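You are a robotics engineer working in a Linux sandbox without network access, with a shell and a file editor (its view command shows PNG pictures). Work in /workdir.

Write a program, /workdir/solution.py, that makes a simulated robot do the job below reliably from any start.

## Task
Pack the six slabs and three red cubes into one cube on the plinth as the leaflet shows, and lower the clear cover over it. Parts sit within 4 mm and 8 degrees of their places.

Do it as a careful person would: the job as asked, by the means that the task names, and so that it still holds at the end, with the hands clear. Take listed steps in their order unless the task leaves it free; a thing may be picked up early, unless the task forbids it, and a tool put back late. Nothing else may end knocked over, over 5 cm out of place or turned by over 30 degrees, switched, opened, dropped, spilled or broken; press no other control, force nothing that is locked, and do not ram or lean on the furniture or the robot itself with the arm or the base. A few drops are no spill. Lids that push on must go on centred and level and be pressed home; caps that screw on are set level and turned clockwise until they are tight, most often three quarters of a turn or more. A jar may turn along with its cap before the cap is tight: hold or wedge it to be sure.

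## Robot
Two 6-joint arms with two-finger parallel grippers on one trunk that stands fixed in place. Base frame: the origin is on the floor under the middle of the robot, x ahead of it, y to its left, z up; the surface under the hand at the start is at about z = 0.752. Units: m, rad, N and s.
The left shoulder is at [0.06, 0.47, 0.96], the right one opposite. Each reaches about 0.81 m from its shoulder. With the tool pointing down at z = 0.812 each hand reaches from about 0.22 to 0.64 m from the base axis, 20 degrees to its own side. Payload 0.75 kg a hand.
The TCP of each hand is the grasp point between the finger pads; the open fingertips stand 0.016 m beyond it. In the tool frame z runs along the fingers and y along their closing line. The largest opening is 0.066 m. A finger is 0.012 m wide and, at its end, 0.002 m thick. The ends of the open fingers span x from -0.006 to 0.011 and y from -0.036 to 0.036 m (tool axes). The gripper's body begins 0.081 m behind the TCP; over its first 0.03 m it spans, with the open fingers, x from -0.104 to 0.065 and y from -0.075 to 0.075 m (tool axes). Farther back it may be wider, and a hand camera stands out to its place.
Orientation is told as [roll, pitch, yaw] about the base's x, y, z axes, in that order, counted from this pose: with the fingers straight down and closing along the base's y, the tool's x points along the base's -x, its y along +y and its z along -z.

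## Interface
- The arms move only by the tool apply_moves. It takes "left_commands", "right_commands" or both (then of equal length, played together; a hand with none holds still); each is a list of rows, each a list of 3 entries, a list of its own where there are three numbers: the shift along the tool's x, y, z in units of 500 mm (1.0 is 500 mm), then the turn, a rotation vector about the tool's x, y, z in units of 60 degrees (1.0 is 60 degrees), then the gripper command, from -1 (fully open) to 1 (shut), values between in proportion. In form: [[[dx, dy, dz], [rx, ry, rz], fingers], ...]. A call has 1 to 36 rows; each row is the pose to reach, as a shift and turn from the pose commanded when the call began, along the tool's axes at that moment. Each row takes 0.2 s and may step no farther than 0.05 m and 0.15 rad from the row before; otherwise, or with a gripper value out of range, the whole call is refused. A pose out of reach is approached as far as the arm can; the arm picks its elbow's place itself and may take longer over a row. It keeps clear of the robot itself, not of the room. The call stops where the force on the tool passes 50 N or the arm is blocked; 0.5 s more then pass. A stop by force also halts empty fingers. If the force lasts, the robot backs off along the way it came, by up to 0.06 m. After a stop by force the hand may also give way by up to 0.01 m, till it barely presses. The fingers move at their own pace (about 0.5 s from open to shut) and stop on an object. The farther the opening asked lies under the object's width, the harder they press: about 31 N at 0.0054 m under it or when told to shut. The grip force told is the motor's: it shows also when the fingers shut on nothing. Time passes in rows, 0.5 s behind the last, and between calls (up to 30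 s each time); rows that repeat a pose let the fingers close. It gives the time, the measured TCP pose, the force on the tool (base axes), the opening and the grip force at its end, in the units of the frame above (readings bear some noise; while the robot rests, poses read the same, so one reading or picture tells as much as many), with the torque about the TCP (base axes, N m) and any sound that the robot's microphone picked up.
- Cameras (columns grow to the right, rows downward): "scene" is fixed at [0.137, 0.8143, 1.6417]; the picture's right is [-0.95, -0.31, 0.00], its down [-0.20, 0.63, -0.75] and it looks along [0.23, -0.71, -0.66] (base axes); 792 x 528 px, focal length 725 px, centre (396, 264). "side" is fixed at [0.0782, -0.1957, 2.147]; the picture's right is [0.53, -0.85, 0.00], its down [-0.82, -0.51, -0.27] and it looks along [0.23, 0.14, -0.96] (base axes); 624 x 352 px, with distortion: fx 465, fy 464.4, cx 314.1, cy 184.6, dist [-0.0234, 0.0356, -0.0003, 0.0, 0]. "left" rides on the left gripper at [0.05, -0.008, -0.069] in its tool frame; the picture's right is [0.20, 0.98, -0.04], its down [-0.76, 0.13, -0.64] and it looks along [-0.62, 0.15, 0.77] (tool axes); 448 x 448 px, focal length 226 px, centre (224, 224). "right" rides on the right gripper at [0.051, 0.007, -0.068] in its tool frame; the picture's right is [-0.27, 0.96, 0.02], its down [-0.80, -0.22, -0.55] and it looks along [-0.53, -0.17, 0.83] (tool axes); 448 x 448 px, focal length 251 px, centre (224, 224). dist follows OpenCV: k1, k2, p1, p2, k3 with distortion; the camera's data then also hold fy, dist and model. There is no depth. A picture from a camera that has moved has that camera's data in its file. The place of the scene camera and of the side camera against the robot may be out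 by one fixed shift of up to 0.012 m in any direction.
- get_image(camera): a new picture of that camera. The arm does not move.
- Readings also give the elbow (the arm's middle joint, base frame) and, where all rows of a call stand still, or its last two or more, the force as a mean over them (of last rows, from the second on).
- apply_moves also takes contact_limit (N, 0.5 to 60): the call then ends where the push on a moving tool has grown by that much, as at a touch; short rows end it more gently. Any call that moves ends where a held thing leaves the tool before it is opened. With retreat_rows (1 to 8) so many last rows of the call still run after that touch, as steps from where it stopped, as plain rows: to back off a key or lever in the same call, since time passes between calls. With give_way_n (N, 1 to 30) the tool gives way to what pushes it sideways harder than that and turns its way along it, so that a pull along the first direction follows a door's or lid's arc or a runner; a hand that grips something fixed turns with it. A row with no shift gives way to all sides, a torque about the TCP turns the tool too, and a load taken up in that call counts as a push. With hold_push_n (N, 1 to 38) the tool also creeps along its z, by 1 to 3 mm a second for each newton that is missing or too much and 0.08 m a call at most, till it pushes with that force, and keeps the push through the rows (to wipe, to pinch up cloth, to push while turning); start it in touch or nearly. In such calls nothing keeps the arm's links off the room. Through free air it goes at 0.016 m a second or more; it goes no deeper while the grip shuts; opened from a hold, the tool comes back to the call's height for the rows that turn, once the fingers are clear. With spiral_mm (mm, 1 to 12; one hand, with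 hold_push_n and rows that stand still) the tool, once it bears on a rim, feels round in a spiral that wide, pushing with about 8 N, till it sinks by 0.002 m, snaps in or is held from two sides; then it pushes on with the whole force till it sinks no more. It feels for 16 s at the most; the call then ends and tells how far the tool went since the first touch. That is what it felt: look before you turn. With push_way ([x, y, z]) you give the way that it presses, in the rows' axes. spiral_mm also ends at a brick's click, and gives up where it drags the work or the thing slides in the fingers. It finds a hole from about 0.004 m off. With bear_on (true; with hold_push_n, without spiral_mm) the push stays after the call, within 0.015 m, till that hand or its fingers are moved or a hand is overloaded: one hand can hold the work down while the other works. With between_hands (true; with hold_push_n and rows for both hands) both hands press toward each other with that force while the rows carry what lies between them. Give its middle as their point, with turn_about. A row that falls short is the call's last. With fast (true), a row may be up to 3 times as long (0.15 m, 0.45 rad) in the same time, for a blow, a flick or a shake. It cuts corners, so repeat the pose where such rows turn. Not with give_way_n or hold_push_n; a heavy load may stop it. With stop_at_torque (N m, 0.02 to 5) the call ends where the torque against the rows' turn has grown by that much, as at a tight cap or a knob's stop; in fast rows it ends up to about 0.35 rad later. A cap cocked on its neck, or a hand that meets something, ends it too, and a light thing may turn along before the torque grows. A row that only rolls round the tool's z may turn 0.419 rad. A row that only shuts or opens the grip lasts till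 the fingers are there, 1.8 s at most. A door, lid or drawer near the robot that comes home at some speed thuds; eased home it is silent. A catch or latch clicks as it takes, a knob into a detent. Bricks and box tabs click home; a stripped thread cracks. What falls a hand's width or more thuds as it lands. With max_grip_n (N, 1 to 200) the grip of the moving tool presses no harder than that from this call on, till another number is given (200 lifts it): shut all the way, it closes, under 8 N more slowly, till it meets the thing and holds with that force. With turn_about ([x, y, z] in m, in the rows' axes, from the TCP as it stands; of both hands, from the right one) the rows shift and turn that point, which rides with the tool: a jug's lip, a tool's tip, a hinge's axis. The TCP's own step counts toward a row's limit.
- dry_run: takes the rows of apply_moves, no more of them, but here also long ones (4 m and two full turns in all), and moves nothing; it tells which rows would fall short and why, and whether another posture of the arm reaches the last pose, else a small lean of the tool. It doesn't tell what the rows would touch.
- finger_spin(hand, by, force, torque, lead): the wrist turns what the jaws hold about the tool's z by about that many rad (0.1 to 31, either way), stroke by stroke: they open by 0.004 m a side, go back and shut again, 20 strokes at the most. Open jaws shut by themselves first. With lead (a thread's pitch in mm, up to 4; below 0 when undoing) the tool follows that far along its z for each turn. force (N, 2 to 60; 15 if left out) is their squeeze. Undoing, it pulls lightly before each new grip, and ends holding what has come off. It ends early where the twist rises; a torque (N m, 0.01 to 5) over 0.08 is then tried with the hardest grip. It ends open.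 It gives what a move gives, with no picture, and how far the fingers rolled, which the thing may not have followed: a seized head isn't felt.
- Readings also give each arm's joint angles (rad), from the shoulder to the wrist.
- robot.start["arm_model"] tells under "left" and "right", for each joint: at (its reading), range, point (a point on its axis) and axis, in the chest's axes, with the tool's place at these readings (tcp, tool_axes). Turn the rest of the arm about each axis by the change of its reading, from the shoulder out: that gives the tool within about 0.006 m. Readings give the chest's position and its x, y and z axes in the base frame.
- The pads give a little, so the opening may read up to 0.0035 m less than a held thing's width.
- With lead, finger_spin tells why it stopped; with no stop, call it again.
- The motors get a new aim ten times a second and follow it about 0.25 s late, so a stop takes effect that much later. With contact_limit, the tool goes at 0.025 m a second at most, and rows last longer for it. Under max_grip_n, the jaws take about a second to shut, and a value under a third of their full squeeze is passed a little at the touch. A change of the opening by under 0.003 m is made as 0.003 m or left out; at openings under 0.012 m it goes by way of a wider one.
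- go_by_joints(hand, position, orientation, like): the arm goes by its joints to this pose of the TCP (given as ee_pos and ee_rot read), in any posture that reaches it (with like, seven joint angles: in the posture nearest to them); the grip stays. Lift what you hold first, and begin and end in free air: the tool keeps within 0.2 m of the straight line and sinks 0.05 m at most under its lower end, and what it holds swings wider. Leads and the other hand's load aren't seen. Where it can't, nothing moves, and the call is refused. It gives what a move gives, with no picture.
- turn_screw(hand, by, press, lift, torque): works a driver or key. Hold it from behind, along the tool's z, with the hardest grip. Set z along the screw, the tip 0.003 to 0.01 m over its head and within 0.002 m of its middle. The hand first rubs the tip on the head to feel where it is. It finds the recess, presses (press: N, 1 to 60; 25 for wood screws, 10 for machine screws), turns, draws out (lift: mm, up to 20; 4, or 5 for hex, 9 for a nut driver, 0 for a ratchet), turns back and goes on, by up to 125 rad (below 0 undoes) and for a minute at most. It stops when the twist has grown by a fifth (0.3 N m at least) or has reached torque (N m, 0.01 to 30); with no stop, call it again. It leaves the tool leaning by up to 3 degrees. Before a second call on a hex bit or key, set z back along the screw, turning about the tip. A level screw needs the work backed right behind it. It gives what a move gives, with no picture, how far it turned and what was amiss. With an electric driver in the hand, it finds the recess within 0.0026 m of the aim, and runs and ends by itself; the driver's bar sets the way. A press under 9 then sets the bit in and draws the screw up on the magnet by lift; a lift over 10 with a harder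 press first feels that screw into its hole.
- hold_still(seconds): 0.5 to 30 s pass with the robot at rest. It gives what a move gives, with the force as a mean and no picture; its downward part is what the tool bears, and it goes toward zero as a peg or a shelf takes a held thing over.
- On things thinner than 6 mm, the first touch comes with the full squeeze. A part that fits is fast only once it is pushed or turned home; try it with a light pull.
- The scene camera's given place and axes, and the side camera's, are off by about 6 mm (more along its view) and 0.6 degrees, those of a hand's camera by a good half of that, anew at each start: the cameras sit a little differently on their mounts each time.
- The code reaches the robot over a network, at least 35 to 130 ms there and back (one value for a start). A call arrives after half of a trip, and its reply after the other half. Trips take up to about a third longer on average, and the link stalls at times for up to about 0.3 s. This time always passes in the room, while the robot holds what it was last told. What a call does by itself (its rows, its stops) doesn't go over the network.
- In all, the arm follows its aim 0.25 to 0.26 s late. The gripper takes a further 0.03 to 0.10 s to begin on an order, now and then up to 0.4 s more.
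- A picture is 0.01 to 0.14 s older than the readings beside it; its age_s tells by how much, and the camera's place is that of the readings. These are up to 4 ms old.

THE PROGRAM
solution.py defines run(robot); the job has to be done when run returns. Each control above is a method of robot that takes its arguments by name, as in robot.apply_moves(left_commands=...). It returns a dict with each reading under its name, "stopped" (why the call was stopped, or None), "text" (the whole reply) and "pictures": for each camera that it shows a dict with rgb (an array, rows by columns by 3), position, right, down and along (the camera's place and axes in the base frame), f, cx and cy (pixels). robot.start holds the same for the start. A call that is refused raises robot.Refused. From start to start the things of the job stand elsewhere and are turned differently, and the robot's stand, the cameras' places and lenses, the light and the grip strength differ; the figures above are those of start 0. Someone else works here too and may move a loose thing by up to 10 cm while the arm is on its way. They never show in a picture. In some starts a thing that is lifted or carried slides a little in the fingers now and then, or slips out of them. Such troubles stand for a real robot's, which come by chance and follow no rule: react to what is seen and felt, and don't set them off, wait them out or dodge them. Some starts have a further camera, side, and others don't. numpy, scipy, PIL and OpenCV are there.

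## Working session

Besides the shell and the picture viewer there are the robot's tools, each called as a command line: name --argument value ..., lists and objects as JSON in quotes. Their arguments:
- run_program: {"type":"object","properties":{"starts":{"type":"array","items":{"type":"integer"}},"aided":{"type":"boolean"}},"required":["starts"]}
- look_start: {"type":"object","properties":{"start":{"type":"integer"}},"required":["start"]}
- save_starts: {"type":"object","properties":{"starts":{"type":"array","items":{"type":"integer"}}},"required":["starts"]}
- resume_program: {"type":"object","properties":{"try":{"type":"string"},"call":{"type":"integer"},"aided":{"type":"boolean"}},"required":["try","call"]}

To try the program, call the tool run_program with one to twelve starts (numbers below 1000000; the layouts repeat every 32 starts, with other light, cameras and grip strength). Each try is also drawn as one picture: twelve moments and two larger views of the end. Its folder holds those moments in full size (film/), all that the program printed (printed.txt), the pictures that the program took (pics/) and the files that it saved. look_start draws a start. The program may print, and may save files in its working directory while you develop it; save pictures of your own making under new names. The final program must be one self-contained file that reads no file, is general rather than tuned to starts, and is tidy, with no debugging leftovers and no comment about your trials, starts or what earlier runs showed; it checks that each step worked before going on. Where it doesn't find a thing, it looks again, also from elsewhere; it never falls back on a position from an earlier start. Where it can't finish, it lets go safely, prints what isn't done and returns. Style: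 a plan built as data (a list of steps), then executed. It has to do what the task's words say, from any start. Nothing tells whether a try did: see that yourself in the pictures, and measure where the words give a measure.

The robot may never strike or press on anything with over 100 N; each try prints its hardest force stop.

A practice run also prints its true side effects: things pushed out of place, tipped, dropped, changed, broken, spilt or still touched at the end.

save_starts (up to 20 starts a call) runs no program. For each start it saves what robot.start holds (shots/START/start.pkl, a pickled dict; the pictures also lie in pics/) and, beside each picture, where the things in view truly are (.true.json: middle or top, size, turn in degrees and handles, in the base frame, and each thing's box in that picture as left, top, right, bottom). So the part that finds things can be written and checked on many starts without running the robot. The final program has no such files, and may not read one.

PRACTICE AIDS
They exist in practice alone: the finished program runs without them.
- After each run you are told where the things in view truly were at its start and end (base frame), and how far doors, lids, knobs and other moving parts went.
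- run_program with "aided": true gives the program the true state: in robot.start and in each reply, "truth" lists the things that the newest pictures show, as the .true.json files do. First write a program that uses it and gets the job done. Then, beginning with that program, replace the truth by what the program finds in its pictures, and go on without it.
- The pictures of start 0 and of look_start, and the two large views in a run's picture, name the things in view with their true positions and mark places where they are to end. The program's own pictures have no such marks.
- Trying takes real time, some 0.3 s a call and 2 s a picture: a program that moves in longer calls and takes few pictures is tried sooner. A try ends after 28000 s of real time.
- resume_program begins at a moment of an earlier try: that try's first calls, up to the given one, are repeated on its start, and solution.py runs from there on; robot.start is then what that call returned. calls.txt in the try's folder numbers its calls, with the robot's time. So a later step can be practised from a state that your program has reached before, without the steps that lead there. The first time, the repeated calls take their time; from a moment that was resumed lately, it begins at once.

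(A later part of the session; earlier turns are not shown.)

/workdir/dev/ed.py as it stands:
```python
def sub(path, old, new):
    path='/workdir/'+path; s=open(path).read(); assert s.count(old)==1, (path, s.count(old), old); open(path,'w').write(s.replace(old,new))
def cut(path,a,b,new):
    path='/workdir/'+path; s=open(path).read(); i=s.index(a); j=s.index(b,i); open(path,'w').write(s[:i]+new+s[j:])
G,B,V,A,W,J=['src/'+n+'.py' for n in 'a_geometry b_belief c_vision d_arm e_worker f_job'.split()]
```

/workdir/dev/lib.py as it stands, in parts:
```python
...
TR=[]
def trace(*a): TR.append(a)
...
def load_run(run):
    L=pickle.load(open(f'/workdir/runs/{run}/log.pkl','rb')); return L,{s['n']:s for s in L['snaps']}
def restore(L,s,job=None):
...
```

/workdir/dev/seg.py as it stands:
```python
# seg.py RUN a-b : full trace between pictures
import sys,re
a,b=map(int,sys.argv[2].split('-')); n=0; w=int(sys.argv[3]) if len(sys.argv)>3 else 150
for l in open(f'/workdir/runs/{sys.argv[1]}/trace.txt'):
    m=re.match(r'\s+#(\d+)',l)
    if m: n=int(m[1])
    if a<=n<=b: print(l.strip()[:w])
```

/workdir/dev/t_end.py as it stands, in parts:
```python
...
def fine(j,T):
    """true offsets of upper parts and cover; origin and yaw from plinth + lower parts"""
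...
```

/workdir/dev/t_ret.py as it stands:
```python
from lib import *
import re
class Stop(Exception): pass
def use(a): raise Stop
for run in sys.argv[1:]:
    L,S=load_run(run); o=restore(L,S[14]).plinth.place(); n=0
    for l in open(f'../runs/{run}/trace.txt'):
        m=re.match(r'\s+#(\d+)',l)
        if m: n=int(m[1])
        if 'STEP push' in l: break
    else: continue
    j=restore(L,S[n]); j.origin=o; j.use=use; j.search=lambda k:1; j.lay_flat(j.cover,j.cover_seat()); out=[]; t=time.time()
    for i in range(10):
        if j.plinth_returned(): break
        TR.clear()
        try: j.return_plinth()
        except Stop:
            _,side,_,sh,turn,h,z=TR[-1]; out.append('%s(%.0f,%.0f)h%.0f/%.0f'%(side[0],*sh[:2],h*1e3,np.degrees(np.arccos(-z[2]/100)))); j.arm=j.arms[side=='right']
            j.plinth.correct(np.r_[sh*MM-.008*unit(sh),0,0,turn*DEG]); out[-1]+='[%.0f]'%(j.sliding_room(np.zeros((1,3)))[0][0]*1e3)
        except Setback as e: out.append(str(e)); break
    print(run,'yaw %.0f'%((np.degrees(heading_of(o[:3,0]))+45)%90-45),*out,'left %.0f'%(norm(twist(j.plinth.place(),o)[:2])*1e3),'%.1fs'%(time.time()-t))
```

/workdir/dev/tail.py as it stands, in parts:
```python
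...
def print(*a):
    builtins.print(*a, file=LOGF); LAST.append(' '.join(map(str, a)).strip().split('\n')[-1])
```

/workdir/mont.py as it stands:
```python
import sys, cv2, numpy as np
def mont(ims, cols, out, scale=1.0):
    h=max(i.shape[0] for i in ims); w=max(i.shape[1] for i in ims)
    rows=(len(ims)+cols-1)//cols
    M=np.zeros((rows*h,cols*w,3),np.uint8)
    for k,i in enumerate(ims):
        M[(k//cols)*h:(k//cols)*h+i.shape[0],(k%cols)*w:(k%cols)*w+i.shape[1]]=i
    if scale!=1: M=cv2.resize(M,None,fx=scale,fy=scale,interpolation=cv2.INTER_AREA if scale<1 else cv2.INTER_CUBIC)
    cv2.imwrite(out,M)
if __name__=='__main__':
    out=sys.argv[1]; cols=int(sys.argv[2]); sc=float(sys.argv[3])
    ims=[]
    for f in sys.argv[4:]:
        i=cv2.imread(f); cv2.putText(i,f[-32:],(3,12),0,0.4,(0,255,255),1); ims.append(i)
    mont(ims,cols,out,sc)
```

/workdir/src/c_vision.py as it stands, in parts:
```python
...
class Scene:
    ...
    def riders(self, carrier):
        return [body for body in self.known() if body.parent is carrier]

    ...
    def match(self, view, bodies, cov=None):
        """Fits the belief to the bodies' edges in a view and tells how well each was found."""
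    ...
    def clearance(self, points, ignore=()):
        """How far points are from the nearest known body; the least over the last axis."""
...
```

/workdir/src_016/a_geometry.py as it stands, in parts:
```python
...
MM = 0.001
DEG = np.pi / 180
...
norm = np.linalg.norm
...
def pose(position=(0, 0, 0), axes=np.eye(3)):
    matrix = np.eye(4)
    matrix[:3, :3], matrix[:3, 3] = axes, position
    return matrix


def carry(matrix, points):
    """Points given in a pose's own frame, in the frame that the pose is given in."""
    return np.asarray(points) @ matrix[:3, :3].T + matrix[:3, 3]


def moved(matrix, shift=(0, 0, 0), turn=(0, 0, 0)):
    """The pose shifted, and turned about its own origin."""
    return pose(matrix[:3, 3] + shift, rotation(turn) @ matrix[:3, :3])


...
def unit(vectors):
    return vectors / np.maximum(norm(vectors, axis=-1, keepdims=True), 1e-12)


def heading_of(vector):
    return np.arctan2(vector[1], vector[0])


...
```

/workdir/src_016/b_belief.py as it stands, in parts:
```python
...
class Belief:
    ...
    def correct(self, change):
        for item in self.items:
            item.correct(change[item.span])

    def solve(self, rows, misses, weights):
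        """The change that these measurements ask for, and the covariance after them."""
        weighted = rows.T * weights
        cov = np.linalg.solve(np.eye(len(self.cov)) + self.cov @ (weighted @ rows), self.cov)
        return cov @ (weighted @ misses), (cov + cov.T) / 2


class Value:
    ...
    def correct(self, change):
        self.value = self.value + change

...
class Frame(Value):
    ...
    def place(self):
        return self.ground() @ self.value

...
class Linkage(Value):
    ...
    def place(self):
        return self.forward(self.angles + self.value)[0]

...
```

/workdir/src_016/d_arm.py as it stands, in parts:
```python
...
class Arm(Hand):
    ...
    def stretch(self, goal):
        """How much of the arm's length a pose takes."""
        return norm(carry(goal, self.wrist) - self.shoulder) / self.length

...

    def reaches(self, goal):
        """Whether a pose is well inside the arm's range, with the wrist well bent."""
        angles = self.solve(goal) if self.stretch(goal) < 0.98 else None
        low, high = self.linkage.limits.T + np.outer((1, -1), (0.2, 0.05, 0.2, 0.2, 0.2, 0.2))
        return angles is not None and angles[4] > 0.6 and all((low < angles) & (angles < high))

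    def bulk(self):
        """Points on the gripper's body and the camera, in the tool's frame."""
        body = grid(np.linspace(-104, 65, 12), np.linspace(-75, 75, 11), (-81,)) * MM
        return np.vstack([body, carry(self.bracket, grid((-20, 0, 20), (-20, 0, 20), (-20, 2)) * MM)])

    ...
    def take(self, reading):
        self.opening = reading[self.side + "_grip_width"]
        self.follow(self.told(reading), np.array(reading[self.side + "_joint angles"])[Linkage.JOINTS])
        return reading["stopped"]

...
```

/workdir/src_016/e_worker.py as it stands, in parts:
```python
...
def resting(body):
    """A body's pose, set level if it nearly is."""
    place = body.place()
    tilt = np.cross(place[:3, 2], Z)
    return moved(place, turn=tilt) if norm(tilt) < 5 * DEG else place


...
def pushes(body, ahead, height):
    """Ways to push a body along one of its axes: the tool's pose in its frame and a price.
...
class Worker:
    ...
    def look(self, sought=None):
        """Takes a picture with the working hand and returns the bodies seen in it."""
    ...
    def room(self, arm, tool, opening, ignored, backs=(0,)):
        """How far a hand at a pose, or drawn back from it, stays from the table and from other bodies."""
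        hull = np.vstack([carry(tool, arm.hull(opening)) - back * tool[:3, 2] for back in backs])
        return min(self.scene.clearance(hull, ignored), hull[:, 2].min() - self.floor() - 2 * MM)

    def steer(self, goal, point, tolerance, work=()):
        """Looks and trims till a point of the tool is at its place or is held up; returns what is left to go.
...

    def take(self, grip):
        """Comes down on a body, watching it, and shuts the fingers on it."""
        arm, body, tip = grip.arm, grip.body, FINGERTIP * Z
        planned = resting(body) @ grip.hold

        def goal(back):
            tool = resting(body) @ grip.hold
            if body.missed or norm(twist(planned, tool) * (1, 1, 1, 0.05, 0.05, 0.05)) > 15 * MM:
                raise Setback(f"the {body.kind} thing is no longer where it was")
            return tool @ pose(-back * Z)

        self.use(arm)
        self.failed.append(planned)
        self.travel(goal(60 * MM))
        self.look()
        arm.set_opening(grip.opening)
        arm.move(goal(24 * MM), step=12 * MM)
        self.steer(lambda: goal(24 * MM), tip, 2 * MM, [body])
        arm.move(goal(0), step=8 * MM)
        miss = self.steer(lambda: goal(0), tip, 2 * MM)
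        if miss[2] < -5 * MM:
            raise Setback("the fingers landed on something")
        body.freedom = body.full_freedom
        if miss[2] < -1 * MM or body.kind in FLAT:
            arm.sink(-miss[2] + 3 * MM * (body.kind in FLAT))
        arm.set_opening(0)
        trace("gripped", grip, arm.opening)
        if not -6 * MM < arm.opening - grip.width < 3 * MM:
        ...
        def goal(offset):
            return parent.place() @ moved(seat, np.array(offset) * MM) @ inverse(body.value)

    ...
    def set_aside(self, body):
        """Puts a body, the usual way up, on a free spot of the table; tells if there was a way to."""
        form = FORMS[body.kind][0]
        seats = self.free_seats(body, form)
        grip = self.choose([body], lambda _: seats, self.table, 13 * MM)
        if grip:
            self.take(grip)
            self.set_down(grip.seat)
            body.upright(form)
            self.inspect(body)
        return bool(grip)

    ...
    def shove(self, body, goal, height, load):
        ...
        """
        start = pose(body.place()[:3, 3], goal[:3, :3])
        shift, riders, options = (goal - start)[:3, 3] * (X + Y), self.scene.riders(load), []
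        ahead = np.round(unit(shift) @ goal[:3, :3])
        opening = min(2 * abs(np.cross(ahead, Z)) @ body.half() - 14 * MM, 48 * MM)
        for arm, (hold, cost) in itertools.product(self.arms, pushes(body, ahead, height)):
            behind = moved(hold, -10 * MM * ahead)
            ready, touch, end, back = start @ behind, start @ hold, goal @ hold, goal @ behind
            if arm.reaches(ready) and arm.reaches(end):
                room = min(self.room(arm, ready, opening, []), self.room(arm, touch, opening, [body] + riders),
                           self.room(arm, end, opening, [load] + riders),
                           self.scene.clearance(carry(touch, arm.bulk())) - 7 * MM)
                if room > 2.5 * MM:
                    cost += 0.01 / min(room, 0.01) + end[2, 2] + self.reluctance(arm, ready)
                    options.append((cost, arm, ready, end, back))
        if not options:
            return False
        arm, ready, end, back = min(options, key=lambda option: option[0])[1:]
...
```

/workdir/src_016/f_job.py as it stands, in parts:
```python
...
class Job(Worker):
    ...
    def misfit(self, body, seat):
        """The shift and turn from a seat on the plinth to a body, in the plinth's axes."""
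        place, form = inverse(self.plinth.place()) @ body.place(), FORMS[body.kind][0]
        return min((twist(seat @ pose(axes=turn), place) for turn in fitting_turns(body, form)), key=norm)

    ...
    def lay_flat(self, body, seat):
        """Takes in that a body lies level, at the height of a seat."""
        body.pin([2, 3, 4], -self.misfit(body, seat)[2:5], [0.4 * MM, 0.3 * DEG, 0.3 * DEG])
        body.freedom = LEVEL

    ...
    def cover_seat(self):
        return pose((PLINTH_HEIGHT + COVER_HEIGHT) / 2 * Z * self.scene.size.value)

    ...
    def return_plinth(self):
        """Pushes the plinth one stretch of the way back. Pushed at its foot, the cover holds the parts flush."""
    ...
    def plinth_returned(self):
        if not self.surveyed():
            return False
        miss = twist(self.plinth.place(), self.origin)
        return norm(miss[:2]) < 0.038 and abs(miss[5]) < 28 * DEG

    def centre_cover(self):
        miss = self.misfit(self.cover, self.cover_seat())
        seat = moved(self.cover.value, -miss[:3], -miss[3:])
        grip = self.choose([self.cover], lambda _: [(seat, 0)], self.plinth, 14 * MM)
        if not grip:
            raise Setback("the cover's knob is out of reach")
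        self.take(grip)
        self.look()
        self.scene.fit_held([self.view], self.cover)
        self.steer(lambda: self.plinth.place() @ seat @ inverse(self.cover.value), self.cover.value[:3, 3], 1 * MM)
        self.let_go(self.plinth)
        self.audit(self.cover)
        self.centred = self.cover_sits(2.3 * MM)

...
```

```bash
cd /workdir/dev && export OPENBLAS_NUM_THREADS=1 && cat > t_why.py <<'EOF'
from lib import *
import re
class Stop(Exception): pass
def use(a): raise Stop
def why(self,shift,height):
    body=self.cover; load=self.plinth; goal=moved(resting(body),shift)
    start = pose(body.place()[:3, 3], goal[:3, :3]); riders=self.scene.riders(load)
    ahead = np.round(unit(shift) @ goal[:3, :3]); opening=.048
    for arm in self.arms:
        o=[]
        for hold,cost in pushes(body,ahead,height):
            behind = moved(hold, -10 * MM * ahead)
            ready, touch, end = start @ behind, start @ hold, goal @ hold
            lean=np.degrees(np.arcsin(ready[:3,2]@unit(shift))); side=np.sign(ready[:3,0]@shift)
            tag='%+d/%.0f'%(side,lean)
            if max(arm.stretch(ready),arm.stretch(end))>=.98: o.append(tag+':far'); continue
            a=arm.solve(ready)
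            if not(arm.reaches(ready) and arm.reaches(end)):
                if not arm.reaches(end): a=arm.solve(end)
                if a is None: o.append(tag+':None'); continue
                low, high = arm.linkage.limits.T + np.outer((1, -1), (0.2, 0.05, 0.2, 0.2, 0.2, 0.2))
                o.append(tag+':'+','.join('j%d=%.2f'%(i,a[i]) for i in range(6) if not low[i]<a[i]<high[i] or i==4 and a[4]<=.6)); continue
            o.append(tag+':room %.0f %.0f %.0f %.0f'%tuple(np.array([self.room(arm, ready, opening, []), self.room(arm, touch, opening, [body] + riders),
                           self.room(arm, end, opening, [load] + riders),self.scene.clearance(carry(touch, arm.bulk())) - 7 * MM])*1e3))
        print('   ',arm.side,'h',height,' | '.join(o))
for run in sys.argv[1:]:
    if not os.path.exists(f'../runs/{run}/log.pkl'): continue
    L,S=load_run(run); o=restore(L,S[14]).plinth.place(); n=0
    for l in open(f'../runs/{run}/trace.txt'):
        m=re.match(r'\s+#(\d+)',l)
        if m: n=int(m[1])
        if 'STEP push' in l: break
    else: continue
    j=restore(L,S[n]); j.origin=o; j.use=use; j.search=lambda k:1; j.lay_flat(j.cover,j.cover_seat()); out=[]; t=time.time(); told=False
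    for i in range(10):
        if j.plinth_returned(): break
        TR.clear()
        try: j.return_plinth()
        except Stop:
            _,side,_,sh,turn,h,z=TR[-1]
            if h>.03 and not told: print(run,sh,j.plinth.place()[:2,3],'k',j.scene.size.value[0]); why(j,sh*MM,.012); told=True
            j.arm=j.arms[side=='right']
            j.plinth.correct(np.r_[sh*MM-.008*unit(sh),0,0,turn*DEG])
        except Setback as e: break
print(j.arms[0].linkage.limits.T)
EOF
python3 t_why.py 015_start35 015_start42 016_start100 016_start111
```

```text
015_start35 [  7.055 -23.984   0.   ] [0.351 0.005] k 1.0484138333741526
    left h 0.012 -1/25:j4=0.45 | -1/30:j4=0.34 | -1/35:j4=0.26 | -1/40:j4=0.24 | +1/15:room 2 10 33 -15 | +1/20:j4=0.55 | +1/25:j4=0.43 | +1/30:j4=0.32 | +1/35:j4=0.25 | +1/40:j4=0.25
    right h 0.012 -1/25:far | -1/30:far | -1/35:far | -1/40:far | +1/15:far | +1/20:far | +1/25:far | +1/30:far | +1/35:far | +1/40:far
015_start42 [ 18.545 -16.765  -0.   ] [0.392 0.009] k 0.9507143026793464
    left h 0.012 -1/25:j4=0.49 | -1/30:j4=0.36 | -1/35:j4=0.25 | -1/40:j4=0.19 | +1/15:j5=-2.86 | +1/20:j4=0.53 | +1/25:j4=0.47 | +1/30:j4=0.34 | +1/35:j4=0.23 | +1/40:j4=0.19
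    right h 0.012 -1/25:far | -1/30:far | -1/35:far | -1/40:far | +1/15:far | +1/20:far | +1/25:far | +1/30:far | +1/35:far | +1/40:far
016_start100 [ 9.423 23.156 -0.   ] [0.371 0.014] k 0.9682276152487541
    left h 0.012 -1/25:far | -1/30:far | -1/35:far | -1/40:far | +1/15:far | +1/20:far | +1/25:far | +1/30:far | +1/35:far | +1/40:far
    right h 0.012 -1/25:j4=0.51 | -1/30:j4=0.38 | -1/35:j4=0.26 | -1/40:j4=0.19 | +1/15:room 1 10 32 -12 | +1/20:j4=0.55 | +1/25:j4=0.49 | +1/30:j4=0.36 | +1/35:j4=0.24 | +1/40:j4=0.18
016_start111 [ 10.03  -22.899  -0.   ] [0.454 0.045] k 1.0610732583115154
    left h 0.012 -1/25:j4=0.53 | -1/30:j4=0.42 | -1/35:j4=0.33 | -1/40:j4=0.29 | +1/15:room 1 9 33 -14 | +1/20:j4=0.56 | +1/25:j4=0.51 | +1/30:j4=0.40 | +1/35:j4=0.32 | +1/40:j4=0.29
    right h 0.012 -1/25:far | -1/30:far | -1/35:far | -1/40:far | +1/15:far | +1/20:far | +1/25:far | +1/30:far | +1/35:far | +1/40:far
[[-3.054 -1.815  0.035 -3.054 -1.833 -3.054]
 [ 3.054  1.222  3.107  3.054  2.199  3.054]]
```

```bash
cd /workdir/dev && export OPENBLAS_NUM_THREADS=1 && python3 t_pushes.py $(ls ../runs | grep -e ^016 | grep -v 106)
```

```text
6_start100 #174 r side   stops 0 tip 11 want 31 got 22/0 yaw -1 parts -0.1 -> 0.6 (side 0.2) cover 2.8/1.1
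6_start100 #179 r side   stops 0 tip 37 want 25 got 20/0 yaw +0 parts 0.2 -> 1.0 (side -1.3) cover 3.3/-3.0
6_start100 #183 r side   stops 0 tip 22 want 37 got 35/0 yaw +0 parts 1.0 -> 0.8 (side -1.4) cover 2.4/-3.3
6_start100 #187 l side   stops 0 tip 37 want 25 got 22/0 yaw -1 parts 1.4 -> 0.7 (side 0.0) cover 2.4/2.1
6_start100 #191 r side   stops 0 tip 24 want 37 got 35/0 yaw +1 parts 0.0 -> 1.1 (side -1.0) cover 3.3/-3.0
6_start101 #186 r side   stops 0 tip 22 want 37 got 28/0 yaw +2 parts 1.1 -> 0.8 (side -0.2) cover 2.4/-1.6
6_start101 #190 r side   stops 0 tip 12 want 61 got 52/0 yaw -1 parts 0.8 -> 0.8 (side -0.1) cover 2.4/-1.5
6_start101 #194 r side   stops 0 tip 12 want 61 got 54/-0 yaw +1 parts 0.8 -> 0.9 (side 0.4) cover 2.4/-1.6
6_start102 #182 r side   stops 0 tip 11 want 43 got 0/0 yaw +0 parts 0.7 -> 0.7 (side -0.0) cover 241.4/-13.0
6_start102 #186 r side   stops 0 tip 36 want 25 got 0/0 yaw +0 parts -0.0 -> -0.0 (side -0.7) cover -9.4/-241.6
6_start102 #190 r side   stops 0 tip 20 want 37 got 0/0 yaw +0 parts 0.0 -> 0.0 (side -0.7) cover -6.4/-241.7
6_start102 #194 r side   stops 0 tip 20 want 37 got 0/0 yaw +0 parts 0.0 -> 0.0 (side -0.7) cover -5.2/-241.7
6_start102 #198 l side   stops 0 tip 36 want 25 got 0/0 yaw +0 parts 0.7 -> 0.7 (side 0.0) cover 241.7/-6.3
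6_start108 #208 r side   stops 0 tip 11 want 61 got 52/2 yaw +1 parts 0.3 -> 1.1 (side -0.7) cover 3.0/-2.1
6_start108 #212 l side   stops 0 tip 12 want 49 got 41/1 yaw +0 parts 0.7 -> 1.2 (side 0.3) cover 3.1/1.9
6_start109 #178 l side   stops 0 tip 23 want 37 got 27/-1 yaw +1 parts 0.4 -> 0.9 (side 1.4) cover 3.1/0.6
6_start109 #182 l side   stops 0 tip 22 want 37 got 12/-1 yaw +0 parts 1.4 -> 0.7 (side -0.3) cover 2.7/-2.4
6_start109 #186 l side   stops 0 tip 23 want 37 got 11/1 yaw +0 parts 0.7 -> 1.1 (side -1.1) cover 2.7/-2.4
6_start109 #190 r side   stops 0 tip 11 want 61 got 47/0 yaw +1 parts 1.1 -> 0.9 (side -0.9) cover 2.7/-2.4
6_start109 #195 r side   stops 0 tip 13 want 61 got 47/-0 yaw +0 parts 0.9 -> 1.2 (side -0.5) cover 2.7/-2.4
6_start109 #199 r side   stops 0 tip 13 want 61 got 47/-0 yaw +0 parts 1.2 -> 1.2 (side 0.0) cover 2.8/-1.4
6_start111 #213 r side   stops 0 tip 12 want 61 got 0/0 yaw +0 parts 1.3 -> 1.3 (side -1.4) cover 147.5/-233.7
6_start111 #217 r side   stops 0 tip 11 want 61 got 0/0 yaw +0 parts 1.1 -> 1.1 (side -1.5) cover 124.4/-246.8
6_start111 #221 l side   stops 0 tip 36 want 25 got 22/104 yaw +7 parts 1.6 -> 2.7 (side 0.6) cover 2.9/2.9
6_start111 #225 l side   stops 0 tip 11 want 43 got 28/-0 yaw -1 parts 0.9 -> 0.6 (side -2.6) cover 2.0/-3.0
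6_start111 #229 l side   stops 0 tip 36 want 25 got 14/-0 yaw +1 parts 2.6 -> 2.9 (side 0.5) cover 3.0/2.0
6_start33 #188 r side   stops 0 tip 12 want 61 got 47/3 yaw +3 parts 1.2 -> 1.1 (side -0.2) cover 3.1/-0.4
6_start33 #192 r side   stops 0 tip 10 want 61 got 49/-0 yaw +0 parts 1.1 -> 1.4 (side -0.2) cover 3.1/-0.4
6_start33 #211 r side   stops 0 tip 11 want 43 got 29/-1 yaw -1 parts 1.1 -> 0.5 (side 0.3) cover 1.8/1.4
6_start76 #176 r side   stops 0 tip 10 want 61 got 55/1 yaw +1 parts 0.3 -> 0.8 (side -0.2) cover 3.0/0.9
6_start76 #180 l side   stops 0 tip 11 want 49 got 45/1 yaw +0 parts 0.2 -> 1.2 (side 0.3) cover 3.0/2.0
6_start97 #221 r side   stops 0 tip 9 want 61 got 45/1 yaw +3 parts -0.3 -> 1.0 (side -0.7) cover 3.3/-1.4
6_start97 #227 r side   stops 0 tip 12 want 61 got 48/0 yaw +0 parts 1.0 -> 0.3 (side 0.2) cover 2.2/-0.6
```

```bash
cd /workdir/dev && export OPENBLAS_NUM_THREADS=1 && python3 - <<'EOF'
from ed import *
sub(A,'''    def reaches(self, goal):
        """Whether a pose is well inside the arm's range, with the wrist well bent."""''','''    def reaches(self, goal, bend=0.6):
        """Whether a pose is well inside the arm's range, with the wrist bent at least so far."""''')
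sub(A,'angles[4] > 0.6 and','angles[4] > bend and')
sub(W,'if arm.reaches(ready) and arm.reaches(end):\n                room','if arm.reaches(ready, 0.4) and arm.reaches(end, 0.4):\n                room')
sub('dev/t_ret.py',"    L,S=load_run(run);","    if not os.path.exists(f'../runs/{run}/log.pkl'): continue\n    L,S=load_run(run);")
EOF
python3 t_ret.py $(ls ../runs | grep -e ^016 -e ^015 -e ^014)
```

```text
014_start32 yaw -5 r(61,-5)h12/25[48] r(61,-5)h12/25[42] left 15 0.5s
014_start34 yaw -13 r(7,48)h12/25[30] left 11 0.1s
014_start37 yaw -13 r(60,-13)h12/25[20] r(60,-13)h12/25[22] r(48,-11)h12/25[24] left 4 0.7s
014_start38 yaw -21 r(19,58)h12/25[51] l(57,-22)h12/25[22] r(17,46)h12/25[20] left 22 0.5s
014_start39 yaw 22 r(58,20)h12/25[32] r(51,21)h12/25[16] left 29 0.5s
014_start40 yaw -1 r(61,-2)h12/25[42] r(61,-1)h12/25[36] r(61,-1)h12/25[30] left 18 0.7s
014_start41 yaw 4 r(61,4)h12/25[11] l(4,-55)h12/25[53] l(61,4)h12/25[49] r(49,3)h12/25[42] left 3 0.8s
014_start43 yaw 2 r(-2,61)h12/25[49] l(61,2)h12/25[16] l(61,2)h12/25[16] l(61,2)h12/25[17] left 23 0.8s
014_start44 yaw 1 r(61,-7)h12/25[19] left 37 0.2s
014_start45 yaw 8 l(7,-61)h12/25[51] l(37,5)h24/15[50] r(60,8)h12/25[50] r(60,8)h12/25[51] r(55,7)h12/25[47] left 7 1.6s
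015_start35 yaw 15 l(10,-35)h24/25[23] l(47,13)h12/25[12] left 31 0.5s
015_start36 yaw -22 r(18,58)h12/25[58] l(57,-23)h12/25[37] r(14,34)h12/25[33] left 26 0.4s
015_start42 yaw 42 l(30,-22)h24/20[40] l(27,-25)h24/25[20] left 24 0.5s
015_start46 yaw 36 r(46,31)h12/25[23] left 18 0.2s
015_start47 yaw 23 r(57,22)h12/25[22] l(15,-34)h24/25[24] l(56,24)h12/25[25] l(17,-39)h12/25[14] left 37 0.8s
015_start66 yaw -13 r(12,48)h12/25[44] left 33 0.1s
015_start69 yaw -13 l(36,-10)h24/15[20] l(60,-13)h12/25[21] l(60,-13)h12/25[23] left 24 1.4s
015_start71 yaw 22 r(57,21)h12/25[31] r(57,23)h12/25[13] left 31 0.5s
015_start75 yaw 2 r(-4,61)h12/25[46] r(61,2)h12/25[21] l(61,2)h12/25[21] l(61,2)h12/25[24] left 17 0.8s
015_start77 yaw 8 l(13,-60)h12/25[54] l(55,7)h12/25[49] r(60,8)h12/25[44] r(60,8)h12/25[39] left 10 0.8s
016_start100 yaw -22 r(22,57)h12/25[59] l(56,-23)h12/25[37] r(14,34)h12/25[33] left 28 0.4s
016_start101 yaw -13 r(36,-9)h24/15[18] r(60,-13)h12/25[19] r(60,-13)h12/25[21] left 27 1.4s
016_start102 yaw -21 r(20,58)h12/25[50] l(57,-22)h12/25[32] r(15,40)h12/25[16] left 31 0.5s
016_start108 yaw 1 r(61,0)h12/25[16] l(1,-49)h12/25[34] left 1 0.4s
016_start109 yaw 8 l(7,-61)h12/25[51] l(37,5)h24/15[51] r(60,8)h12/25[51] r(60,8)h12/25[51] r(55,7)h12/25[46] left 6 1.6s
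016_start111 yaw 24 r(58,17)h12/25[37] r(57,22)h12/25[14] l(22,-50)h12/25[14] r(50,22)h12/25[34] left 7 0.7s
016_start33 yaw -11 r(59,-15)h12/25[25] r(60,-12)h12/25[24] left 27 0.5s
016_start76 yaw 1 r(61,-0)h12/25[16] l(1,-49)h12/25[33] left 1 0.4s
016_start97 yaw -11 r(59,-14)h12/25[26] r(60,-12)h12/25[26] left 21 0.5s
```

```bash
cd /workdir/dev && export OPENBLAS_NUM_THREADS=1 && python3 - <<'EOF'
from ed import *
sub(J,"return norm(miss[:2]) < 0.038 and abs(miss[5]) < 28 * DEG","return norm(miss[:2]) < (43 if self.centred else 37) * MM and abs(miss[5]) < 28 * DEG")
sub(W,'''    def take(self, grip):
        """Comes down on a body, watching it, and shuts the fingers on it."""''','''    def take(self, grip, tolerance=2 * MM):
        """Comes down on a body, watching it, and shuts the fingers on it."""''')
sub(W,"miss = self.steer(lambda: goal(0), tip, 2 * MM)","miss = self.steer(lambda: goal(0), tip, tolerance)")
sub(J,'''    def centre_cover(self):
''','''    def centre_cover(self):
        """The fingers shut toward where the knob belongs, lest they shove the cover against the parts."""
''')
sub(J,'''        self.take(grip)
        self.look()
''','''        aside = -miss[:3] @ (seat @ grip.hold)[:3, 1] * Y
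        self.take(grip._replace(hold=grip.hold @ pose(aside)), 1 * MM)
        self.cover.correct(np.r_[aside, 0, 0, 0])
        self.look()
''')
EOF
cat t_cov.py; cat tail.py
```

```text
from t_rep import *
L,S=load_run(sys.argv[1]); ims=[]
for a in sys.argv[2:]:
    a=a.split('-')
    for n in range(int(a[0]),int(a[-1])+1):
        s=S[n]; j=replay(L,s); T={t['name']:t for t in s['truth']}; c=T.get('clear cover'); p=T.get('cube puzzle plinth')
        k=j.scene.size.value[0]; cm=carry(j.cover.place(),(KNOB_TOP/2-COVER_HEIGHT/2)*k*Z)
        print(n,'true',c and (c['centre'],c['tilt'],c['yaw'],c['foot_top_z']),'bel tilt',j.cover.place()[:2,2]/DEG,'err',(np.array(c['centre'])-p['centre']-cm+j.plinth.place()[:3,3])*1e3 if c and p else '',notes()[:70])
        ims.append(draw(j.scene,j.view,str(n),3)[150:850,350:1150])
mont(ims[:6],min(2,len(ims)),'/workdir/tmp/a.png')


# ======================= development wrapper (not part of the final program)
import pickle, traceback
np.set_printoptions(suppress=True, linewidth=200, precision=1)
DEV = dict(n=0, calls=0, snaps=[], truth={}, notes=[], job=None, moves=[])
def f1(a, k=1e3): return '[' + ' '.join('%.1f' % v for v in np.ravel(a) * k) + ']'
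def snapshot(w):
    it = w.belief.items
    return dict(state=w.belief.state(), parents=[it.index(i.parent) if getattr(i, 'parent', None) else None for i in it], arm=w.arm.side,
                bodies=[(b.known, [f is b.shape for f in FORMS[b.kind]].index(True)) for b in w.scene.bodies], sought=w.scene.sought, free=[[b.freedom is f for f in (LOOSE, LEVEL, WEDGED)].index(True) for b in w.scene.bodies],
                arms=[(a.linkage.angles, a.opening) for a in w.arms], truth=DEV.get('last'), call=DEV['calls'])
def overlay(scene, view, text):
    im = np.uint8(255 * (view.colours[..., ::-1] / 255) ** .75).copy()
    if scene.known():
        S, _ = scene.sample(view, scene.known())
        if len(S.points):
            m, su, _ = view.measure(S, 2.5)
            for u, ok in zip(view.project(S.points), (su > .5) & (abs(m) < 1.5)):
                cv2.circle(im, tuple(np.int32(u.round()).tolist()), 1, (0, 255, 0) if ok else (255, 0, 255), -1)
    cv2.putText(im, text, (3, 16), 0, .55, (0, 255, 255), 1)
    return im
def true_report(job):
    T = DEV.get('last')
    if not T: return
    pl = [t for t in T if 'plinth' in t['name']]
    if not pl: return
    pl = pl[0]; P = job.plinth.place(); yaw = np.degrees(np.arctan2(P[1, 0], P[0, 0])); yaw += (pl['yaw'] - yaw + 45) % 90 - 45
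    k = job.scene.size.value[0]; out = []
    for t in T:
        kind = 'cover' if 'cover' in t['name'] else t['name'].split()[0]
        d = (np.array(t['centre']) - pl['centre']) @ rotation(yaw * DEG * Z)
        if norm(d[:2]) < .06 and kind in ('red', 'green', 'blue', 'cream', 'cover'):
            i, e = min([(i, d - job.seat(p)[:3, 3]) for i, p in enumerate(LEAFLET) if p.colour == kind] or [(9, d - .0626 * k * Z)], key=lambda q: norm(q[1]))
            out.append((i, '%s%s y%.0f t%d' % (kind[0:2], f1(e), (t['yaw'] - yaw + 45) % 90 - 45, (t['tilt'] + 45) % 90 - 45)))
    print('  TRUE', f1(pl['centre'][:2]), ' '.join(o for _, o in sorted(out)))
def trace(kind, *a):
    if kind == 'picture':
        if DEV['n'] > 330: raise RuntimeError('dev cut')
        DEV['n'] += 1; DEV['notes'] = []; DEV['snaps'].append(dict(snapshot(a[0]), n=DEV['n'], pic={k: v for k, v in a[1].items() if k != 'rgb'}, png=cv2.imencode('.png', a[1]['rgb'])[1]))
    elif kind == 'track': DEV['notes'].append(' '.join('%s%d/%d' % (b.kind[:2], m.share * 10, m.found * 10) for b, m in zip(a[1], a[2]) if m.share))
    elif kind == 'again':
        if not a[3] or a[2].found > a[3] + .08: DEV['notes'].append('AGAIN %s %.2f/%.2f>%.2f/%d' % (a[1].kind, a[2].share, a[3], a[2].found, a[2].edges))
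    elif kind == 'find':
        if a[2].found > .75 and a[2].share > .5: DEV['notes'].append('F:%s%d/%d/%d' % (a[1].kind[:3], a[2].share * 10, a[2].found * 100, a[2].edges))
    elif kind == 'plausible': DEV['notes'].append('P%.1f,%.2f,%.0f' % (a[1], a[2], a[3] * 1e3))
    elif kind == 'best': DEV['best'] = a
    elif kind == 'aim': DEV['moves'].append(dict(side=a[0].side, kind=a[1], aim=a[2], q0=a[0].linkage.angles, c0=a[0].command, fw=a[0].forward, n=DEV['n'], held=bool(DEV['job'].held)))
    elif kind == 'sent':
        if DEV['moves'] and DEV['moves'][-1]['n'] == DEV['n']: DEV['moves'][-1].update(q1=a[0].linkage.angles, c1=a[0].command, load=a[0].loads(a[0].command)[1])
    elif kind == 'looked':
        w = a[0]; print('   #%d c%d %s k%d' % (DEV['n'], DEV['calls'], w.arm.side[0], len(w.scene.known())), ' | '.join(dict.fromkeys(DEV['notes'])))
        DEV['snaps'][-1]['jpg'] = cv2.imencode('.jpg', overlay(w.scene, View(a[1], w.arm), str(DEV['n'])), [1, 92])[1]
    elif kind == 'steer':
        w = DEV['job']; print('      miss', f1(a[0]), f1(a[1], 1 / DEG), *(('held', f1(w.held.value[:3, 3]), f1(w.held.value[:2, 2], 1 / DEG)) if w.held else ()))
    elif kind == 'grip' and not a[0]: print('  no grip')
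    elif kind == 'grip':
        a = DEV['best']; g = a[1]; print('  grip', g.arm.side, g.body.kind, f1(g.body.place()[:3, 3]), 'lean %.0f %.0f' % (np.degrees(np.arccos(min(1, -a[2][2, 2]))), np.degrees(np.arcsin(a[3][2, 0]))), 'w', f1([g.width, g.opening]), 'cost %.1f' % a[4])
    elif kind == 'gripped': print('  gripped', f1([a[0].width, a[1]]))
    elif kind == 'calibrate': print('  calibrate', a[0].side, f1(sorted(r[0] for r in a[1]), 20), f1(twist(a[0].bracket, a[0].camera.value)))
    elif kind == 'weed': DEV['notes'] += ['WEED'] * (not a[0].known)
    elif kind == 'route': print('  route', f1(DEV['job'].plinth.place()[:2, 3]), *[f1(p[:2, 3]) for p in a[0]])
    elif kind == 'audit':
        j = a[0]; ms = [(p.colour, j.misfit(j.occupant(p, .012, 9), j.seat(p))) for p in LEAFLET if j.occupant(p, .012, 9)] + [('co', j.misfit(j.cover, j.cover_seat()))] * (j.cover in j.on_plinth())
        print('  SEEN', f1(j.plinth.place()[:2, 3]), ' '.join('%s%s y%.0f t%.0f' % (c[:2], f1(m[:3]), m[5] / DEG, norm(m[3:5]) / DEG) for c, m in ms)); true_report(j)
    elif kind == 'step':
        DEV['job'] = a[0]; print('STEP', a[1].name, 'call', DEV['calls'], 'k %.3f' % a[0].scene.size.value[0])
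    else: print('  ', kind, *a)
class Spy:
    def __init__(self, robot): self.robot = robot
    def __getattr__(self, name):
        f = getattr(self.robot, name)
        if name in ('start', 'Refused'): return f
        def call(**kw):
            DEV['calls'] += 1; r = f(**kw)
            if r.get('truth') and name == 'get_image': DEV['last'] = r['truth']
            if name != 'get_image' and 'short' in r['text']: print('   SHORT', [l for l in r['text'].split('\n') if 'short' in l])
            return r
        return call
real_run = run
def run(robot):
    try: real_run(Spy(robot))
    except Exception: print(traceback.format_exc())
    finally:
        st = {k: v for k, v in robot.start.items() if k != 'pictures'}; st['pictures'] = {c: {k: v for k, v in p.items() if k != 'rgb'} for c, p in robot.start['pictures'].items()}
        pickle.dump(dict(start=st, snaps=DEV['snaps'], moves=DEV['moves']), open('log.pkl', 'wb'))
        LOGF.close(); builtins.print('done', DEV['n'], '%dMB' % (resource.getrusage(0).ru_maxrss / 1024), LAST[-1][:150])
import builtins
import faulthandler, resource; LOGF = open('trace.txt', 'w', buffering=1); faulthandler.enable(LOGF); LAST = ['']
def print(*a):
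    builtins.print(*a, file=LOGF); LAST.append(' '.join(map(str, a)).strip().split('\n')[-1])
```

```bash
cd /workdir/dev && export OPENBLAS_NUM_THREADS=1 && cat > t_entry.py <<'EOF'
from t_end import *
np.set_printoptions(precision=1)
for run in sys.argv[1:]:
    if not os.path.exists(f'../runs/{run}/log.pkl'): continue
    L,S=load_run(run); j=None; out=[]
    for n in sorted(S):
        j=restore(L,S[n],j)
        if j.held is j.cover and n+1 in S:
            j=restore(L,S[n+1],j) if 0 else j
            c=j.misfit(j.cover,j.cover_seat()); top=68*j.scene.size.value[0]; z=c[2]*1e3-top
            if -6<z<5:
                r=fine(j,S[n]['truth']); T=[t for t in S[n]['truth'] or [] if 'cover' in t['name']]
                lean=np.degrees(np.arccos(-j.arm.tool.place()[2,2])); yaw=(np.degrees(heading_of(j.cover.value[:3,0]))+45)%90-45
                if r and r[1] is not None: out.append('#%d z%.0f %s'%(n,z,r[1]-r[0].mean(0)))
                else: out.append('#%d'%n)
    print(run[4:],'lean %.0f yaw %.0f'%(lean,yaw) if out else '',*out[:9])
EOF
python3 t_entry.py $(ls ../runs | grep -e ^016); cd ..; python3 dev/seg.py 016_start111 174-208 150 | cut -c1-130
```

```text
start100 lean 9 yaw -45 #154 z5 [-0.5  0.3] #155 z4 [-0.5  0.3] #156 z3 [-0.5  0.3] #157 z4 [-1.4 -0.1] #158 z4 [0.5 0.6] #159 z4 [0.5 0.6] #160 z4 [0.1 1.6] #161 z1 [0.5 0.6] #162 z1 [0.5 0.6]
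start101 lean 0 yaw 1 #172 z2 [-0.4 -2.5] #173 z2 [ 1.3 -1.1] #174 z2 [ 1.3 -1.1] #175 z2 [ 1.1 -0.1] #176 z2 [ 1.1 -0.1] #177 z0 [ 0.1 -0.4] #178 z0 [ 0.1 -0.4]
start102 lean 23 yaw -43 #168 #169 #170 #171 #172 #173 #174 #175
start108 lean 10 yaw -2 #188 #195 #196 #197 #198 #199
start109 lean 10 yaw -45 #167 z3 [ 0.2 -0.7] #168 z3 [ 0.2 -0.7] #169 z3 [ 0.2 -0.7] #170 z1 [0.3 0.3] #171 z1 [0.3 0.3] #172 z-4 [-0.8 -0.6]
start111 lean 10 yaw -15 #175 #176 #177 #178 #179 #180 #181 #182 #188
start33 lean 9 yaw 30 #175 z2 [0.3 0.4] #176 z2 [ 0.5 -0.5] #177 z2 [ 0.5 -0.5] #178 z2 [ 0.5 -0.5] #179 z-1 [ 0.5 -0.5] #180 z-0 [ 0.5 -0.5] #181 z-2 [ 0.5 -0.5] #182 z-3 [ 0.5 -0.5]
start76 lean 9 yaw 30 #159 z5 [0.2 0.1] #160 z1 [-1.9 -1.4] #161 z0 [0.2 2.6] #162 z0 [0.2 1.6] #163 z1 [0.2 1.6] #164 z-0 [0.2 1.6] #165 z-1 [0.2 2.6] #166 z-3 [0.2 1.6]
start97 lean 10 yaw 15 #195 z4 [ 1.  -2.5] #196 z1 [ 1.2 -3.5] #197 z3 [ 1.  -2.5] #204 z2 [0.3 0.4] #205 z2 [-0.7  0.2] #206 z1 [-0.7  0.2] #207 z0 [0.3 0.4] #208 z-6 [-0.7  0.2] #209 z-6 [ 0.5 -0.3]
#174 c517 r k13 bl10/8 gr8/8 cr5/9 re9/9 bo7/9 bo4/9
miss [-0.0 1.6 2.3] [0.4 -0.0 0.1] held [-8.9 -0.3 69.6] [10.6 0.0]
#175 c519 r k13 bl10/8 gr8/9 cr5/9 re7/9 bo6/9 bo4/9
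miss [0.5 1.5 3.4] [0.5 -0.0 0.2] held [-8.9 -0.3 69.6] [10.6 0.0]
#176 c520 r k13 bl10/8 gr8/9 cr5/9 re7/9 bo6/9 bo4/9
miss [0.5 1.6 -0.4] [0.5 0.0 0.2] held [-8.9 -0.3 69.6] [10.6 0.0]
#177 c522 r k13 bl6/8 gr8/8 cr5/9 re7/9 bo6/9 bo3/9
miss [1.8 -0.4 0.1] [0.2 -0.2 0.0] held [-8.9 -0.3 69.5] [10.6 0.0]
#178 c524 r k13 bl6/8 gr8/9 cr5/9 re7/9 bo6/9 bo3/9
miss [1.6 -0.2 0.2] [0.2 -0.2 -0.1] held [-8.9 -0.3 69.5] [10.6 0.0]
#179 c526 r k13 bl10/9 gr8/8 cr5/9 re7/9 bo6/9 bo3/9
miss [-0.2 -0.6 0.1] [-0.0 0.0 0.2] held [-8.9 -0.3 69.5] [10.6 0.0]
#180 c527 r k13 bl10/8 gr8/8 cr5/9 re7/9 bo6/9 bo3/9
miss [-0.2 -0.7 -3.9] [-0.0 0.0 0.2] held [-8.9 -0.3 69.5] [10.6 0.0]
#181 c529 r k13 bl10/9 gr8/9 cr4/9 re7/9 bo6/9 bo4/9
miss [-0.5 -0.1 -3.9] [0.0 -0.0 0.2] held [-8.9 -0.3 69.5] [10.6 0.0]
#182 c531 r k13 bl10/9 gr7/9 cr5/9 re7/9 bo6/9 bo3/9
miss [-1.1 -1.3 -3.8] [-0.1 0.1 0.1] held [-8.9 -0.3 69.5] [10.6 0.0]
#183 c533 r k13 bl10/9 gr10/9 cr6/9 re10/8 bo9/9 bo5/9
#184 c535 r k13 bl10/9 gr9/9 cr5/9 re9/9 bo7/9 bo4/9
hold cover 0.88>0.88 [-0. -0. -0. -0. -0.  0.]
#185 c537 r k13 bl6/9 gr9/9 cr5/9 re6/9 bo6/9 bo4/9
miss [2.3 1.8 6.0] [0.7 -0.5 0.1] held [-8.9 -0.3 69.6] [10.6 0.0]
#186 c539 r k13 bl10/8 gr9/8 cr5/9 re9/9 bo7/9 bo4/9
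miss [0.9 -0.2 1.6] [-0.1 -0.0 0.1] held [-8.9 -0.3 69.6] [10.6 0.0]
#187 c541 r k13 bl10/8 gr8/8 cr5/9 re7/9 bo6/9 bo4/9
miss [0.2 1.5 3.1] [0.3 0.1 -0.1] held [-8.9 -0.3 69.6] [10.6 0.0]
#188 c542 r k13 bl10/8 gr8/8 cr5/9 re7/9 bo6/9 bo4/9
miss [0.2 1.4 -0.8] [0.3 0.2 -0.1] held [-8.9 -0.3 69.6] [10.6 0.0]
#189 c544 r k13 bl10/8 gr8/8 cr5/9 re7/9 bo6/9 bo4/9
miss [0.3 1.4 -0.7] [0.3 0.2 -0.1] held [-8.9 -0.3 69.5] [10.6 0.0]
#190 c546 r k13 bl10/7 gr8/8 cr5/9 re9/9 bo6/9 bo4/9
miss [-1.2 -1.2 -4.4] [-0.2 0.4 -0.1] held [-8.9 -0.3 69.5] [10.6 0.0]
#191 c548 r k13 bl6/8 gr8/9 cr5/9 re7/8 bo6/9 bo4/9
miss [0.9 2.6 0.6] [0.6 -0.0 -0.1] held [-8.9 -0.3 69.5] [10.6 0.0]
#192 c550 r k13 bl10/8 gr8/8 cr5/9 re9/9 bo6/9 bo4/9
miss [0.4 -0.1 0.7] [0.3 -0.0 -0.1] held [-8.9 -0.3 69.5] [10.6 0.0]
#193 c551 r k13 bl10/8 gr8/8 cr5/9 re9/9 bo6/9 bo4/9
miss [0.4 -0.1 -3.2] [0.3 -0.0 -0.1] held [-8.9 -0.3 69.5] [10.6 0.0]
#194 c553 r k13 bl10/9 gr8/8 cr5/9 re9/9 bo6/9 bo3/9
miss [-0.5 -1.8 -3.4] [0.0 0.2 -0.2] held [-8.9 -0.3 69.5] [10.6 0.0]
#195 c555 r k13 bl10/8 gr7/8 cr4/9 re9/9 bo6/9 bo3/9
miss [-0.5 -1.3 -1.9] [0.2 0.1 -0.2] held [-8.9 -0.3 69.5] [10.6 0.0]
#196 c557 r k13 bl7/8 gr6/9 cr5/9 re7/9 bo6/9 bo3/9
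miss [1.1 1.7 2.1] [0.7 -0.2 -0.2] held [-8.9 -0.3 69.5] [10.6 0.0]
#197 c559 r k13 bl7/8 gr6/9 cr4/9 re7/9 bo6/9 bo3/9
miss [0.9 2.1 2.6] [0.8 -0.2 -0.3] held [-8.9 -0.3 69.5] [10.6 0.0]
#198 c561 r k13 bl10/8 gr6/8 cr4/9 re7/9 bo6/9 bo3/9
miss [-1.4 -2.2 2.5] [-0.0 0.2 -0.4] held [-8.9 -0.3 69.5] [10.6 0.0]
#199 c562 r k13 bl10/8 gr6/8 cr4/9 re7/9 bo6/9 bo3/9
miss [-1.4 -2.1 -1.6] [-0.0 0.2 -0.4] held [-8.9 -0.3 69.5] [10.6 0.0]
#200 c564 r k13 bl10/9 gr6/9 cr4/9 re7/9 bo6/9 bo3/9
miss [-0.2 0.4 -1.2] [0.5 -0.0 -0.0] held [-8.9 -0.3 69.5] [10.6 0.0]
#201 c566 r k13 bl10/8 gr6/9 pl1/9 cr4/9 re7/9 bo5/9 bo3/9
miss [0.8 1.4 2.9] [0.5 -0.2 -0.2] held [-8.9 -0.3 69.5] [10.6 0.0]
#202 c568 r k13 bl10/9 gr6/8 pl1/9 cr4/9 re7/9 bo5/9 bo3/9
miss [1.1 1.0 6.3] [0.2 -0.2 0.2] held [-8.9 -0.3 69.5] [10.6 0.0]
#203 c570 r k13 bl6/6 gr6/9 pl1/9 cr4/9 re7/9 bo5/9 bo3/9
miss [1.8 2.5 4.2] [0.6 -0.4 0.3] held [-8.9 -0.3 69.5] [10.6 0.0]
#204 c572 r k13 bl10/9 gr6/9 cr4/9 re7/9 bo5/9 bo3/9
miss [-0.7 -1.4 -2.5] [-0.4 0.1 0.1] held [-8.9 -0.3 69.5] [10.6 0.0]
#205 c574 r k13 bl10/9 gr6/9 cr4/9 re7/9 bo5/9 bo3/9
miss [-0.2 0.2 -1.8] [-0.1 0.0 0.0] held [-8.9 -0.3 69.5] [10.6 0.0]
#206 c576 r k13 bl10/8 gr4/7 pl1/9 cr2/9 re7/9 bo4/9 bo2/9
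miss [-0.1 1.0 3.6] [0.3 -0.3 0.2] held [-8.9 -0.3 69.5] [10.6 0.0]
#207 c578 r k13 bl10/8 gr3/8 pl1/9 cr2/9 re7/9 bo4/9 bo2/9
miss [0.6 2.1 4.5] [0.6 -0.2 0.3] held [-8.9 -0.3 69.5] [10.6 0.0]
#208 c580 r k13 bl10/8 gr4/8 pl1/9 cr2/9 re7/9 bo4/9 bo2/9
miss [0.3 1.7 4.5] [0.6 -0.1 0.1] held [-8.9 -0.3 69.5] [10.6 0.0]
```

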